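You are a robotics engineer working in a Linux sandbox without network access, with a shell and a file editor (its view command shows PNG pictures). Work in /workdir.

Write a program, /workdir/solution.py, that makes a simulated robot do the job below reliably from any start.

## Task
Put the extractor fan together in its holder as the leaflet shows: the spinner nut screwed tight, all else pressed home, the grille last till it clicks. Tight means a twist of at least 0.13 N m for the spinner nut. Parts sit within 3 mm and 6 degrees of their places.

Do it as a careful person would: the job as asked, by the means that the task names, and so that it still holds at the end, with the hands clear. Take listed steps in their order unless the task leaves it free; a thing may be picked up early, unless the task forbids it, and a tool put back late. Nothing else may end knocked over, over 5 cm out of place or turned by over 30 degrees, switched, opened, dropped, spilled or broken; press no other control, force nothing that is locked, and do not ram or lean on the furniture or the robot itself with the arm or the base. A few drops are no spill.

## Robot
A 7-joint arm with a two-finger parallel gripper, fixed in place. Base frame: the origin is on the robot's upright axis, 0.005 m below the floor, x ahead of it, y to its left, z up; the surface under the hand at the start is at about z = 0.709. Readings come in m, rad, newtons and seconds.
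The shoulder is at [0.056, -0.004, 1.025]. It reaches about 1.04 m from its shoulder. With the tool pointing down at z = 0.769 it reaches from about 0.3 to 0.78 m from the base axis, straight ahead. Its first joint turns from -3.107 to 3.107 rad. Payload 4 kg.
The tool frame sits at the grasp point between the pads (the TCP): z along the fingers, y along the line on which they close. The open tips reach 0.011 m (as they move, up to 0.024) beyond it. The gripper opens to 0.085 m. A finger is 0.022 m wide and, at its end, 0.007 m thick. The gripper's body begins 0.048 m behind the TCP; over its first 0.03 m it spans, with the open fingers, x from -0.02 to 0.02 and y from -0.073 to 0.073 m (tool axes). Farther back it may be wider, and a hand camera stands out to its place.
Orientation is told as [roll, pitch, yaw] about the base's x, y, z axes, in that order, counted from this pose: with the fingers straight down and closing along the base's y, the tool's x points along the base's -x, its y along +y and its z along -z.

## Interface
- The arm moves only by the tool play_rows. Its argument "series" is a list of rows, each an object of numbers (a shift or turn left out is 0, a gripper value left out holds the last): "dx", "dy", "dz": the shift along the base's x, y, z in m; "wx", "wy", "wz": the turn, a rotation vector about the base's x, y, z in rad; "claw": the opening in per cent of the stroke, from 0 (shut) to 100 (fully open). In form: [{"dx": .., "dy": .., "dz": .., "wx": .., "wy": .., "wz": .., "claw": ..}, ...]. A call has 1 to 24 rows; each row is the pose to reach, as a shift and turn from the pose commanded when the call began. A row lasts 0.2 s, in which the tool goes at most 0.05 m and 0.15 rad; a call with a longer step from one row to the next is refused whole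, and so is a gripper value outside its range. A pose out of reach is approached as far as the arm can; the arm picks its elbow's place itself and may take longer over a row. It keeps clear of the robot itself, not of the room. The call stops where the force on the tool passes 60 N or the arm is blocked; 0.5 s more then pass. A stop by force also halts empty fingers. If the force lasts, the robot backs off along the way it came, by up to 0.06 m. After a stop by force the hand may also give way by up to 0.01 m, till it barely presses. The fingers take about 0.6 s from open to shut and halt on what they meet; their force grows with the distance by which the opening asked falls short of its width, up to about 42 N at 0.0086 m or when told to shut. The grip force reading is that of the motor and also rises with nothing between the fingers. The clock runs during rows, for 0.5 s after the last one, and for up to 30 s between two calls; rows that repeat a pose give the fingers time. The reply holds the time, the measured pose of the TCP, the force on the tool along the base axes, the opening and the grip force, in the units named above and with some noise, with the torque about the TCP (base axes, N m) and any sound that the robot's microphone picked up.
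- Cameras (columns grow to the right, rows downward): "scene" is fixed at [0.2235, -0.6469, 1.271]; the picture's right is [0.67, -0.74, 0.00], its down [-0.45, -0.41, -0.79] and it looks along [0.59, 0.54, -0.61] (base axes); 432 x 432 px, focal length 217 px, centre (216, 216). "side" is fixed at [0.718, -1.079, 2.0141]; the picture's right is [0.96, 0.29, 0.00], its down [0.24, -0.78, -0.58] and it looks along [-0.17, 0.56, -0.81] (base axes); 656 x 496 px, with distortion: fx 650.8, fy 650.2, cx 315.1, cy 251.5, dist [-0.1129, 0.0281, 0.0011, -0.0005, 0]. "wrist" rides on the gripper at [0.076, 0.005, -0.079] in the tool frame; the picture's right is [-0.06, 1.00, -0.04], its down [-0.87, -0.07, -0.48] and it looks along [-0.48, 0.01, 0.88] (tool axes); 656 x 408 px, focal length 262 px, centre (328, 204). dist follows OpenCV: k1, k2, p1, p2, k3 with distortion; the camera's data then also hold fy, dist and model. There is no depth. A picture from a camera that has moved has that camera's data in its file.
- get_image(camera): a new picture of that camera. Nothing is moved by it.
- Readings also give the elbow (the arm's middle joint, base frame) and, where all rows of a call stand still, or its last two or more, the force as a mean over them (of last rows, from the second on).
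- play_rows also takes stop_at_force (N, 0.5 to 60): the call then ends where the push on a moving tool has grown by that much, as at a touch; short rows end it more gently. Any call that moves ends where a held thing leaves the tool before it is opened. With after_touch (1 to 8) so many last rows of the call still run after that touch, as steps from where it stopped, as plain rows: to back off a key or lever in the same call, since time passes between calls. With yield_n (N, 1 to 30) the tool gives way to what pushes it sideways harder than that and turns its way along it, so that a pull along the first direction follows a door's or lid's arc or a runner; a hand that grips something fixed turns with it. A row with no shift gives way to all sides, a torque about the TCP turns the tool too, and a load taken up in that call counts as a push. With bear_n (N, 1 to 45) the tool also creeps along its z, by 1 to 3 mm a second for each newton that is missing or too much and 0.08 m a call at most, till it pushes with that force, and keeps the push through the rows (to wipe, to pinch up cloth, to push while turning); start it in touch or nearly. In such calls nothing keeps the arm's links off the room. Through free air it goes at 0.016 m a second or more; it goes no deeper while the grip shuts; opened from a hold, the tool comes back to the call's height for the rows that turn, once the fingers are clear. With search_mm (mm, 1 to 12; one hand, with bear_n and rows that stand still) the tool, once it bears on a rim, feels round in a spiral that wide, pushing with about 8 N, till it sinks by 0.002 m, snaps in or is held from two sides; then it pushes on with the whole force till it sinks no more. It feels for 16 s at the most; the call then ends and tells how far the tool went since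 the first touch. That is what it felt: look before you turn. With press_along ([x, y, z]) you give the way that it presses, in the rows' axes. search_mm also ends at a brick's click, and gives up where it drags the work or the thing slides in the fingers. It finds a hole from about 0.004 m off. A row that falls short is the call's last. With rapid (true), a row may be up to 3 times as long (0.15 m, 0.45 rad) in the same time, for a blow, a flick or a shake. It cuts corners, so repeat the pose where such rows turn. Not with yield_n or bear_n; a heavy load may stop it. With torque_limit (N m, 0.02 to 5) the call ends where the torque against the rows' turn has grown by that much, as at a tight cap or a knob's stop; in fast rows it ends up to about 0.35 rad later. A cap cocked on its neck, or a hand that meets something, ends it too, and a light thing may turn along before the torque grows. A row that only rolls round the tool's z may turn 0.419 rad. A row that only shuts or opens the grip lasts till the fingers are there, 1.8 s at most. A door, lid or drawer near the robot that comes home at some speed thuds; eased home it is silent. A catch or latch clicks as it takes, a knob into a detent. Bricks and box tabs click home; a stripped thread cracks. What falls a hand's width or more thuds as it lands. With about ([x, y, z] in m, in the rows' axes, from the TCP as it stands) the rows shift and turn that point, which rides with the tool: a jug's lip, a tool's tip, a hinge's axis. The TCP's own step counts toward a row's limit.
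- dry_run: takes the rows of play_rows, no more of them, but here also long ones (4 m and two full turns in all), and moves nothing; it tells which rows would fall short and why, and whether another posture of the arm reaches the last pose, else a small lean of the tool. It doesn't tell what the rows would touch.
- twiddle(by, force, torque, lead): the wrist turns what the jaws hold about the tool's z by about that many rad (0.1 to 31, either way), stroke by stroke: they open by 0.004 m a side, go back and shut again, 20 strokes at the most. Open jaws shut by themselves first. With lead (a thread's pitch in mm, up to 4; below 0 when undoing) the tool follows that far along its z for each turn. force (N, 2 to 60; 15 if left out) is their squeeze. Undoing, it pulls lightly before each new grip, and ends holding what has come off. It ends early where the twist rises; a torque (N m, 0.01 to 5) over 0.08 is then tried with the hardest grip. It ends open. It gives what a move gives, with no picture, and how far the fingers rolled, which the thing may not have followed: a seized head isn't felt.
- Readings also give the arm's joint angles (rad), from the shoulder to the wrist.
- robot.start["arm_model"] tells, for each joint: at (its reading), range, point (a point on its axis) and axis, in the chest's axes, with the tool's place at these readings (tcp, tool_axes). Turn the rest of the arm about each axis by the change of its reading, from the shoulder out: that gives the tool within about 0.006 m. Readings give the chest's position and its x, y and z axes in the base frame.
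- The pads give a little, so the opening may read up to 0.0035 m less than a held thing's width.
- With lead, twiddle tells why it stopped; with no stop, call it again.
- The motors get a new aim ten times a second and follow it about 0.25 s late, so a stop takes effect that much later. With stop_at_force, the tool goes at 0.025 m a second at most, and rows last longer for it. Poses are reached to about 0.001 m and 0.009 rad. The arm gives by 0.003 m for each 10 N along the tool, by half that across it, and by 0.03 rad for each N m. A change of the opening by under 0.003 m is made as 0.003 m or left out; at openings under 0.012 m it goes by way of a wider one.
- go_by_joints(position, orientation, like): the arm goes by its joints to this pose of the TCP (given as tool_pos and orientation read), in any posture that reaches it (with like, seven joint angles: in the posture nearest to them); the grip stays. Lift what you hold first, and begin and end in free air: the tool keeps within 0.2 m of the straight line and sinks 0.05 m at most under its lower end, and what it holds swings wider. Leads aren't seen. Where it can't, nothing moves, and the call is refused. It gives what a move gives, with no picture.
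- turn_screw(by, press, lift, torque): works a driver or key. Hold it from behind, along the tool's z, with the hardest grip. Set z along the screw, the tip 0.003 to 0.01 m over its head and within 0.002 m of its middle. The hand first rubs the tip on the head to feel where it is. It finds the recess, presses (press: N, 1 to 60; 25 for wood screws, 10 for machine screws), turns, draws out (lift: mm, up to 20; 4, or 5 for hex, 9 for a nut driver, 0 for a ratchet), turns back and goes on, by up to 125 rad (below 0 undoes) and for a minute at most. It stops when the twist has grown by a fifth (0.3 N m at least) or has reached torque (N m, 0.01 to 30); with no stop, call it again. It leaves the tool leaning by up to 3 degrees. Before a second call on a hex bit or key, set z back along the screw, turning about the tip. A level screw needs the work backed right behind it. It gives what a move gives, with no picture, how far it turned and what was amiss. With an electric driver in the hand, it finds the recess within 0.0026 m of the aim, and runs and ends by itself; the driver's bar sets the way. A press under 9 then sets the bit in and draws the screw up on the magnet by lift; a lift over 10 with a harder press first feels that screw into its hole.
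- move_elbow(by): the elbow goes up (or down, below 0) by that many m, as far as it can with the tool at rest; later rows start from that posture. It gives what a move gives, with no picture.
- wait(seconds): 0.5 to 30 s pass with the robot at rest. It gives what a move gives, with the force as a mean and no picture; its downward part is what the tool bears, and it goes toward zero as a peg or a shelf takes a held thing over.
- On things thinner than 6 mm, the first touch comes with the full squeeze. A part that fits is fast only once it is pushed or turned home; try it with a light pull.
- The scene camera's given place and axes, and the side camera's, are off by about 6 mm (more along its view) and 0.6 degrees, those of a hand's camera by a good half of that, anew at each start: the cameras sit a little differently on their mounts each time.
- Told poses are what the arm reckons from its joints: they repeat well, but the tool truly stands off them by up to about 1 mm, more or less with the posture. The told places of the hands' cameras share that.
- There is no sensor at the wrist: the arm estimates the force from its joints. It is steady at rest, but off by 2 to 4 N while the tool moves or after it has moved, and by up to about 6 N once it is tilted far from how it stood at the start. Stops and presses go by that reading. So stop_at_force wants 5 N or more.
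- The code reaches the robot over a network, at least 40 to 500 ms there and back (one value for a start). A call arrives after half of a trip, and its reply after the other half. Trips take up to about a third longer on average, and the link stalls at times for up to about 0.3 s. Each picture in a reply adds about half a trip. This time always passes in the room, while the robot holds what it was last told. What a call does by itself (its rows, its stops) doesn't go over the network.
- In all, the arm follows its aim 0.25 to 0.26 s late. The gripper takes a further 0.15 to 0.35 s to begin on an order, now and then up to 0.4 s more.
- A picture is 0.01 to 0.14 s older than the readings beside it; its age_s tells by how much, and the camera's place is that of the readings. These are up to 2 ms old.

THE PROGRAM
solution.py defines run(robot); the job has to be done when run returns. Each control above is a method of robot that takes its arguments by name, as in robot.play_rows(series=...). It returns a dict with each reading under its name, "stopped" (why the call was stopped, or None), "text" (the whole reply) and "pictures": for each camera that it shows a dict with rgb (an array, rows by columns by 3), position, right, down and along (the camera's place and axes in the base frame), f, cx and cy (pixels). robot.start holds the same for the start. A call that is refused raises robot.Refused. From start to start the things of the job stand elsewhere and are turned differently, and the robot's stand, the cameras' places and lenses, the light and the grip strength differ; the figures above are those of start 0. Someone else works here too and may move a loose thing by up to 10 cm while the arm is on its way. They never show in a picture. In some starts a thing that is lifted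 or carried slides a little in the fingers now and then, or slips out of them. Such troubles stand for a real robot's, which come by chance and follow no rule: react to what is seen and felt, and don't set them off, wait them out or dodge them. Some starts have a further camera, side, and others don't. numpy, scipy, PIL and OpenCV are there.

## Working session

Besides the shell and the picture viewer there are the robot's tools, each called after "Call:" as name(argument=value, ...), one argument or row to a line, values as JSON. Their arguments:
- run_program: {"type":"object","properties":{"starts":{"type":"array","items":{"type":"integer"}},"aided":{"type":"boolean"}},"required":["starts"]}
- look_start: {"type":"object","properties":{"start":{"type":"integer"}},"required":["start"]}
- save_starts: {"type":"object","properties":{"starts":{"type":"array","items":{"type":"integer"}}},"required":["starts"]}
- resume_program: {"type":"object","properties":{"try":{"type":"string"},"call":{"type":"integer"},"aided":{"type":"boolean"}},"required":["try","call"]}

Start 0 reads:
time: 0.0
tool_pos: [0.4597, 0.0047, 1.067]
orientation: [0.0, 0.0, -0.002]
force: [0.0, 0.0, 0.0]
wrist_torque: [0.0, 0.0, 0.0]
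finger_gap: 0.0853
gripper_force: 0.1
joint angles: [-0.838, 0.726, -1.646, 1.515, 0.728, 1.662, 2.388]
elbow: [0.2349, -0.2121, 1.3431]
chest position: [-0.0, -0.0, 1.0247]
chest axes: [[1.0, -0.0004, 0.0], [0.0004, 1.0, 0.0], [0.0, 0.0, 1.0]]
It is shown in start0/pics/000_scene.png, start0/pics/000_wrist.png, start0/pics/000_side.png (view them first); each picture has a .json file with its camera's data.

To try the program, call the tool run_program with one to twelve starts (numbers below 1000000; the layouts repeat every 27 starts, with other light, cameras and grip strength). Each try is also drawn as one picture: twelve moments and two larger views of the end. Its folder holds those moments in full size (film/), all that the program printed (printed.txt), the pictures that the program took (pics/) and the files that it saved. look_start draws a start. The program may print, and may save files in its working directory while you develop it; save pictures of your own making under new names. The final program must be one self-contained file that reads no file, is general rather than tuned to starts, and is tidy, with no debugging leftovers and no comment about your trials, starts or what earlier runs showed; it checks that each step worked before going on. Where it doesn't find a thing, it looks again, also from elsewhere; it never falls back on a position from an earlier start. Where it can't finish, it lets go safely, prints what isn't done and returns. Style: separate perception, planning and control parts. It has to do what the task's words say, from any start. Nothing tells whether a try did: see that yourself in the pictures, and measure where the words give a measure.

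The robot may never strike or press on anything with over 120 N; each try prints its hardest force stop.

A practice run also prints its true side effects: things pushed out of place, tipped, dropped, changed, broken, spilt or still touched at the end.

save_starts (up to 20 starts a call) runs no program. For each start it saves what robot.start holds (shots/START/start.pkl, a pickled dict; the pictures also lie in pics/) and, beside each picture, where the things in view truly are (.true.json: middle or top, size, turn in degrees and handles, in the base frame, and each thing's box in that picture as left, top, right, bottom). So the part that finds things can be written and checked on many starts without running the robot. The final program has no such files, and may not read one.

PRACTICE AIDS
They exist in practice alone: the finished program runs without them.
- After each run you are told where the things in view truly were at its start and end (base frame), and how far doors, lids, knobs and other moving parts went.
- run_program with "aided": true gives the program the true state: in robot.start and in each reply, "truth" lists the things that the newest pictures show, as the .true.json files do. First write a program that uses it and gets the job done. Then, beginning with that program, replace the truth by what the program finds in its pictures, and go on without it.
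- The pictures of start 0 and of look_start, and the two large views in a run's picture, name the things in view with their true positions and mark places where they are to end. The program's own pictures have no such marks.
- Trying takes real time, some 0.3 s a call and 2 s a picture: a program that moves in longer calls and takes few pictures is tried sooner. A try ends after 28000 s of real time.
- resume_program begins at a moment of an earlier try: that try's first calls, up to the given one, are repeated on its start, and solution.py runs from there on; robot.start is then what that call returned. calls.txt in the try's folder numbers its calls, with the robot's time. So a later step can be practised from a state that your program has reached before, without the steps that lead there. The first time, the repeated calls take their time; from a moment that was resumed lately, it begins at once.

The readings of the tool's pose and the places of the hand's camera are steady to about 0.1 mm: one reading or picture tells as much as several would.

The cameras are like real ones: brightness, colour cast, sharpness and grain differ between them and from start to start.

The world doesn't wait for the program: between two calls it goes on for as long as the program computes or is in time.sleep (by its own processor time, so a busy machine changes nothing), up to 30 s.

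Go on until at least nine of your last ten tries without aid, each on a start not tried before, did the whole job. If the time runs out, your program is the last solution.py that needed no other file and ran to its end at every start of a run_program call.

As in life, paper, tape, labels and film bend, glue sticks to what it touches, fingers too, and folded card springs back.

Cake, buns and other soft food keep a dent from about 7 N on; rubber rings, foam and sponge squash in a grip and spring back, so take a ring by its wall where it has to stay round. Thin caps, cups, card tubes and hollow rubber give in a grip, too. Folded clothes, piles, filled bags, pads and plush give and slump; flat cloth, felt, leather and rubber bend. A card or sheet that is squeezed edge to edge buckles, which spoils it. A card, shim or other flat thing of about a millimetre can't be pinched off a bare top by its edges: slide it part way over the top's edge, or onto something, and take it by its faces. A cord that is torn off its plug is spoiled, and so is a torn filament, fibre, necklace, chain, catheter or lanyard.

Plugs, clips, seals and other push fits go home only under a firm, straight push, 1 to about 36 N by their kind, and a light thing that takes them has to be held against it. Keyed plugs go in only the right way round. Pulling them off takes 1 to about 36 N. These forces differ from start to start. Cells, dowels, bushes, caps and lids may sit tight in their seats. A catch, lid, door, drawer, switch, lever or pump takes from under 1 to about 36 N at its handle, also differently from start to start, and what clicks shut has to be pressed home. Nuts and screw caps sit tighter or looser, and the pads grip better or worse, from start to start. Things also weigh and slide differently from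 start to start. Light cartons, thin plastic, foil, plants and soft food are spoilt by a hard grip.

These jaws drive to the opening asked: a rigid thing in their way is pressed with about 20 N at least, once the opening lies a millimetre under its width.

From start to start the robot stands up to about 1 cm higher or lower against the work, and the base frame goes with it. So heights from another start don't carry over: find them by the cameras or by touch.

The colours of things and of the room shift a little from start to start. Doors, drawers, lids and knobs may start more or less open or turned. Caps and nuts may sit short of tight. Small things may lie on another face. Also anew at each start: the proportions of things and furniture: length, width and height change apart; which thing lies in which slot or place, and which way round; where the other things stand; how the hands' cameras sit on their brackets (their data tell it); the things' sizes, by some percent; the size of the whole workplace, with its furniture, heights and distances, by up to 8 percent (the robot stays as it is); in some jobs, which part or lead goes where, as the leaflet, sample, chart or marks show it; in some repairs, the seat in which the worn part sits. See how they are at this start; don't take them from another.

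```bash
cd /workdir && ls -laR . | head -50 && cat start0/pics/*.json && nproc && free -g
```

```text
.:
total 16
drwxr-xr-x  4 agent agent 4096 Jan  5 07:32 .
drwxr-xr-x 22 root  root  4096 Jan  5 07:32 ..
drwxr-xr-x  2 agent agent 4096 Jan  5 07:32 pics
drwxr-xr-x  3 agent agent 4096 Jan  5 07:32 start0

./pics:
total 8
drwxr-xr-x 2 agent agent 4096 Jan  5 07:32 .
drwxr-xr-x 4 agent agent 4096 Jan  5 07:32 ..

./start0:
total 12
drwxr-xr-x 3 agent agent 4096 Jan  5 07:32 .
drwxr-xr-x 4 agent agent 4096 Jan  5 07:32 ..
drwxr-xr-x 2 agent agent 4096 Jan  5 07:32 pics

./start0/pics:
total 1128
drwxr-xr-x 2 agent agent   4096 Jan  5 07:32 .
drwxr-xr-x 3 agent agent   4096 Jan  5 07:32 ..
-rw-r--r-- 1 agent agent    196 Jan  1  1970 000_scene.json
-rw-r--r-- 1 agent agent 297621 Jan  1  1970 000_scene.png
-rw-r--r-- 1 agent agent    274 Jan  1  1970 000_side.json
-rw-r--r-- 1 agent agent 435989 Jan  1  1970 000_side.png
-rw-r--r-- 1 agent agent    198 Jan  1  1970 000_wrist.json
-rw-r--r-- 1 agent agent 396338 Jan  1  1970 000_wrist.png
{"position": [0.2235, -0.6469, 1.271], "right": [0.674, -0.7387, 0.0], "down": [-0.4488, -0.4095, -0.7943], "along": [0.5868, 0.5354, -0.6075], "f": 216.9, "cx": 216.0, "cy": 216.0, "age_s": 0.07}{"position": [0.718, -1.079, 2.0141], "right": [0.9568, 0.2907, 0.0], "down": [0.2364, -0.7781, -0.582], "along": [-0.1692, 0.5568, -0.8132], "f": 650.8, "cx": 315.1, "cy": 251.5, "fy": 650.2, "dist": [-0.1129, 0.0281, 0.0011, -0.0005, 0], "model": "radial", "age_s": 0.061}{"position": [0.3834, 0.0092, 1.1456], "right": [0.0609, 0.9974, 0.0389], "down": [0.8743, -0.0721, 0.4799], "along": [0.4815, 0.0048, -0.8765], "f": 261.7, "cx": 328.0, "cy": 204.0, "age_s": 0.045}2
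               total        used        free      shared  buff/cache   available
Mem:               3           0           3           0           0           3
Swap:              0           0           0
```

View /workdir/start0/pics/000_scene.png

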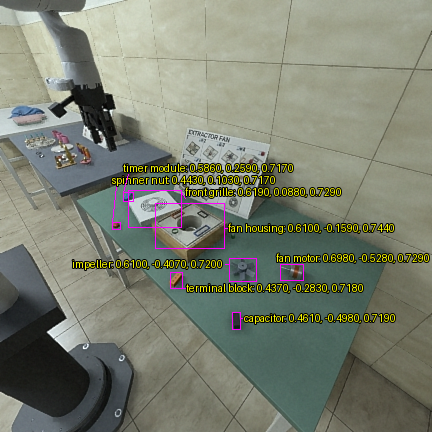

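View /workdir/start0/pics/000_wrist.png

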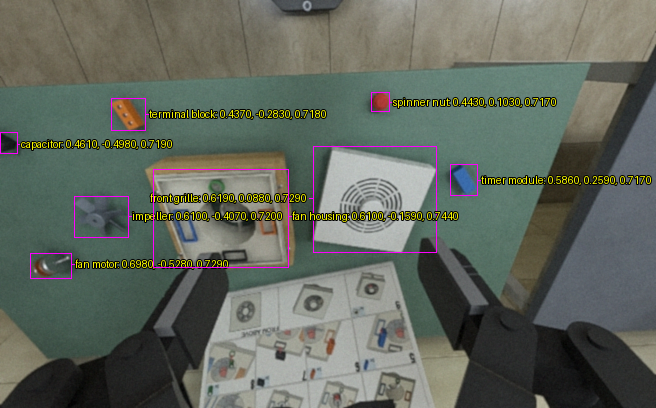

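View /workdir/start0/pics/000_side.png

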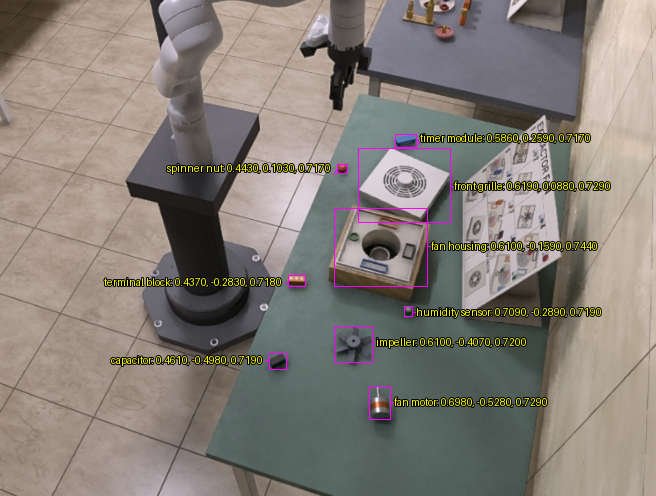

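Call:
save_starts(
  starts=[0,1,2,3,4,5,6,7,8,9,10,11,12,13,14,15,16,17,18,19],
)

```text
shots/0: start.pkl, pics/000_scene.true.json, pics/000_wrist.true.json, pics/000_side.true.json
shots/1: start.pkl, pics/000_scene.true.json, pics/000_wrist.true.json, pics/000_side.true.json
shots/2: start.pkl, pics/000_scene.true.json, pics/000_wrist.true.json, pics/000_side.true.json
shots/3: start.pkl, pics/000_scene.true.json, pics/000_wrist.true.json, pics/000_side.true.json
shots/4: start.pkl, pics/000_scene.true.json, pics/000_wrist.true.json, pics/000_side.true.json
shots/5: start.pkl, pics/000_scene.true.json, pics/000_wrist.true.json, pics/000_side.true.json
shots/6: start.pkl, pics/000_scene.true.json, pics/000_wrist.true.json, pics/000_side.true.json
shots/7: start.pkl, pics/000_scene.true.json, pics/000_wrist.true.json, pics/000_side.true.json
shots/8: start.pkl, pics/000_scene.true.json, pics/000_wrist.true.json, pics/000_side.true.json
shots/9: start.pkl, pics/000_scene.true.json, pics/000_wrist.true.json, pics/000_side.true.json
shots/10: start.pkl, pics/000_scene.true.json, pics/000_wrist.true.json
shots/11: start.pkl, pics/000_scene.true.json, pics/000_wrist.true.json, pics/000_side.true.json
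shots/12: start.pkl, pics/000_scene.true.json, pics/000_wrist.true.json, pics/000_side.true.json
shots/13: start.pkl, pics/000_scene.true.json, pics/000_wrist.true.json, pics/000_side.true.json
shots/14: start.pkl, pics/000_scene.true.json, pics/000_wrist.true.json
shots/15: start.pkl, pics/000_scene.true.json, pics/000_wrist.true.json, pics/000_side.true.json
shots/16: start.pkl, pics/000_scene.true.json, pics/000_wrist.true.json, pics/000_side.true.json
shots/17: start.pkl, pics/000_scene.true.json, pics/000_wrist.true.json, pics/000_side.true.json
shots/18: start.pkl, pics/000_scene.true.json, pics/000_wrist.true.json, pics/000_side.true.json
shots/19: start.pkl, pics/000_scene.true.json, pics/000_wrist.true.json, pics/000_side.true.json
```

```bash
cd /workdir; ls -R shots | head -40; cat shots/0/pics/*.true.json; python3 -c "
import sys,numpy,scipy,cv2,PIL;print(sys.version,numpy.__version__,scipy.__version__,cv2.__version__,PIL.__version__)"; pip list 2>/dev/null; which gcc g++ cc
```

```text
shots:
0
1
10
11
12
13
14
15
16
17
18
19
2
3
4
5
6
7
8
9

shots/0:
pics
start.pkl

shots/0/pics:
000_scene.json
000_scene.png
000_scene.true.json
000_side.json
000_side.png
000_side.true.json
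000_wrist.json
000_wrist.png
000_wrist.true.json

shots/1:
pics
start.pkl
{"time_s": 0.0, "things": [{"name": "capacitor", "centre": [0.461, -0.498, 0.719], "size": [0.035, 0.016, 0.021], "yaw": -134.0, "tilt": 0, "foot_top_z": [0.709, 0.729], "box": [232, 312, 240, 329]}, {"name": "humidity sensor", "centre": [0.709, -0.289, 0.719], "size": [0.016, 0.016, 0.021], "yaw": 48.0, "tilt": 0, "foot_top_z": [0.709, 0.729]}, {"name": "fan motor", "centre": [0.698, -0.528, 0.729], "size": [0.041, 0.041, 0.066], "yaw": 109.0, "tilt": 90, "foot_top_z": [0.709, 0.749], "box": [280, 264, 303, 280]}, {"name": "impeller", "centre": [0.61, -0.407, 0.72], "size": [0.088, 0.084, 0.024], "yaw": 36.0, "tilt": 0, "foot_top_z": [0.709, 0.732], "box": [229, 258, 256, 281]}, {"name": "spinner nut", "centre": [0.443, 0.103, 0.717], "size": [0.026, 0.026, 0.017], "yaw": -90.0, "tilt": 0, "foot_top_z": [0.709, 0.726], "box": [112, 222, 120, 229]}, {"name": "timer module", "centre": [0.586, 0.259, 0.717], "size": [0.016, 0.055, 0.021], "yaw": -58.0, "tilt": 90, "foot_top_z": [0.709, 0.725], "box": [123, 192, 133, 201]}, {"name": "terminal block", "centre": [0.437, -0.283, 0.718], "size": [0.016, 0.041, 0.019], "yaw": -76.0, "tilt": 0, "foot_top_z": [0.709, 0.728], "box": [170, 272, 182, 288]}, {"name": "front grille", "centre": [0.619, 0.088, 0.729], "size": [0.179, 0.179, 0.042], "yaw": -105.0, "tilt": 0, "foot_top_z": [0.709, 0.75], "box": [128, 190, 181, 227]}, {"name": "fan housing", "centre": [0.61, -0.159, 0.744], "size": [0.181, 0.181, 0.068], "yaw": -91.0, "tilt": 0, "foot_top_z": [0.709, 0.778], "box": [155, 203, 224, 248]}]}{"time_s": 0.0, "things": [{"name": "capacitor", "centre": [0.461, -0.498, 0.719], "size": [0.035, 0.016, 0.021], "yaw": -134.0, "tilt": 0, "foot_top_z": [0.709, 0.729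], "box": [269, 353, 286, 369]}, {"name": "humidity sensor", "centre": [0.709, -0.289, 0.719], "size": [0.016, 0.016, 0.021], "yaw": 48.0, "tilt": 0, "foot_top_z": [0.709, 0.729], "box": [404, 306, 412, 316]}, {"name": "fan motor", "centre": [0.698, -0.528, 0.729], "size": [0.041, 0.041, 0.066], "yaw": 109.0, "tilt": 90, "foot_top_z": [0.709, 0.749], "box": [369, 386, 390, 419]}, {"name": "impeller", "centre": [0.61, -0.407, 0.72], "size": [0.088, 0.084, 0.024], "yaw": 36.0, "tilt": 0, "foot_top_z": [0.709, 0.732], "box": [334, 326, 372, 362]}, {"name": "spinner nut", "centre": [0.443, 0.103, 0.717], "size": [0.026, 0.026, 0.017], "yaw": -90.0, "tilt": 0, "foot_top_z": [0.709, 0.726], "box": [337, 164, 347, 173]}, {"name": "timer module", "centre": [0.586, 0.259, 0.717], "size": [0.016, 0.055, 0.021], "yaw": -58.0, "tilt": 90, "foot_top_z": [0.709, 0.725], "box": [395, 134, 416, 147]}, {"name": "terminal block", "centre": [0.437, -0.283, 0.718], "size": [0.016, 0.041, 0.019], "yaw": -76.0, "tilt": 0, "foot_top_z": [0.709, 0.728], "box": [288, 275, 305, 286]}, {"name": "front grille", "centre": [0.619, 0.088, 0.729], "size": [0.179, 0.179, 0.042], "yaw": -105.0, "tilt": 0, "foot_top_z": [0.709, 0.75], "box": [358, 148, 450, 222]}, {"name": "fan housing", "centre": [0.61, -0.159, 0.744], "size": [0.181, 0.181, 0.068], "yaw": -91.0, "tilt": 0, "foot_top_z": [0.709, 0.778], "box": [334, 208, 427, 286]}]}{"time_s": 0.0, "things": [{"name": "capacitor", "centre": [0.461, -0.498, 0.719], "size": [0.035, 0.016, 0.021], "yaw": -134.0, "tilt": 0, "foot_top_z": [0.709, 0.729], "box": [0, 132, 17, 153]}, {"name": "humidity sensor", "centre": [0.709, -0.289, 0.719], "size": [0.016, 0.016, 0.021], "yaw": 48.0, "tilt": 0, "foot_top_z": [0.709, 0.729]}, {"name": "fan motor", "centre": [0.698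, -0.528, 0.729], "size": [0.041, 0.041, 0.066], "yaw": 109.0, "tilt": 90, "foot_top_z": [0.709, 0.749], "box": [30, 253, 71, 278]}, {"name": "impeller", "centre": [0.61, -0.407, 0.72], "size": [0.088, 0.084, 0.024], "yaw": 36.0, "tilt": 0, "foot_top_z": [0.709, 0.732], "box": [74, 196, 128, 237]}, {"name": "spinner nut", "centre": [0.443, 0.103, 0.717], "size": [0.026, 0.026, 0.017], "yaw": -90.0, "tilt": 0, "foot_top_z": [0.709, 0.726], "box": [371, 92, 389, 111]}, {"name": "timer module", "centre": [0.586, 0.259, 0.717], "size": [0.016, 0.055, 0.021], "yaw": -58.0, "tilt": 90, "foot_top_z": [0.709, 0.725], "box": [450, 164, 477, 195]}, {"name": "terminal block", "centre": [0.437, -0.283, 0.718], "size": [0.016, 0.041, 0.019], "yaw": -76.0, "tilt": 0, "foot_top_z": [0.709, 0.728], "box": [111, 98, 145, 130]}, {"name": "front grille", "centre": [0.619, 0.088, 0.729], "size": [0.179, 0.179, 0.042], "yaw": -105.0, "tilt": 0, "foot_top_z": [0.709, 0.75], "box": [313, 146, 436, 252]}, {"name": "fan housing", "centre": [0.61, -0.159, 0.744], "size": [0.181, 0.181, 0.068], "yaw": -91.0, "tilt": 0, "foot_top_z": [0.709, 0.778], "box": [153, 169, 288, 267]}]}3.13.15 (main, Aug  5 2026, 12:25:43) [GCC 15.3.0] 2.3.5 1.16.1 4.12.0 12.3.0which: no gcc in (/usr/local/sbin:/usr/local/bin:/usr/sbin:/usr/bin:/sbin:/bin)
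which: no g++ in (/usr/local/sbin:/usr/local/bin:/usr/sbin:/usr/bin:/sbin:/bin)
which: no cc in (/usr/local/sbin:/usr/local/bin:/usr/sbin:/usr/bin:/sbin:/bin)
```

Call:
save_starts(
  starts=[20,21,22,23,24,25,26,27,28,29,54,55],
)

```text
shots/20: start.pkl, pics/000_scene.true.json, pics/000_wrist.true.json, pics/000_side.true.json
shots/21: start.pkl, pics/000_scene.true.json, pics/000_wrist.true.json, pics/000_side.true.json
shots/22: start.pkl, pics/000_scene.true.json, pics/000_wrist.true.json, pics/000_side.true.json
shots/23: start.pkl, pics/000_scene.true.json, pics/000_wrist.true.json
shots/24: start.pkl, pics/000_scene.true.json, pics/000_wrist.true.json, pics/000_side.true.json
shots/25: start.pkl, pics/000_scene.true.json, pics/000_wrist.true.json, pics/000_side.true.json
shots/26: start.pkl, pics/000_scene.true.json, pics/000_wrist.true.json, pics/000_side.true.json
shots/27: start.pkl, pics/000_scene.true.json, pics/000_wrist.true.json, pics/000_side.true.json
shots/28: start.pkl, pics/000_scene.true.json, pics/000_wrist.true.json
shots/29: start.pkl, pics/000_scene.true.json, pics/000_wrist.true.json, pics/000_side.true.json
shots/54: start.pkl, pics/000_scene.true.json, pics/000_wrist.true.json, pics/000_side.true.json
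shots/55: start.pkl, pics/000_scene.true.json, pics/000_wrist.true.json, pics/000_side.true.json
```

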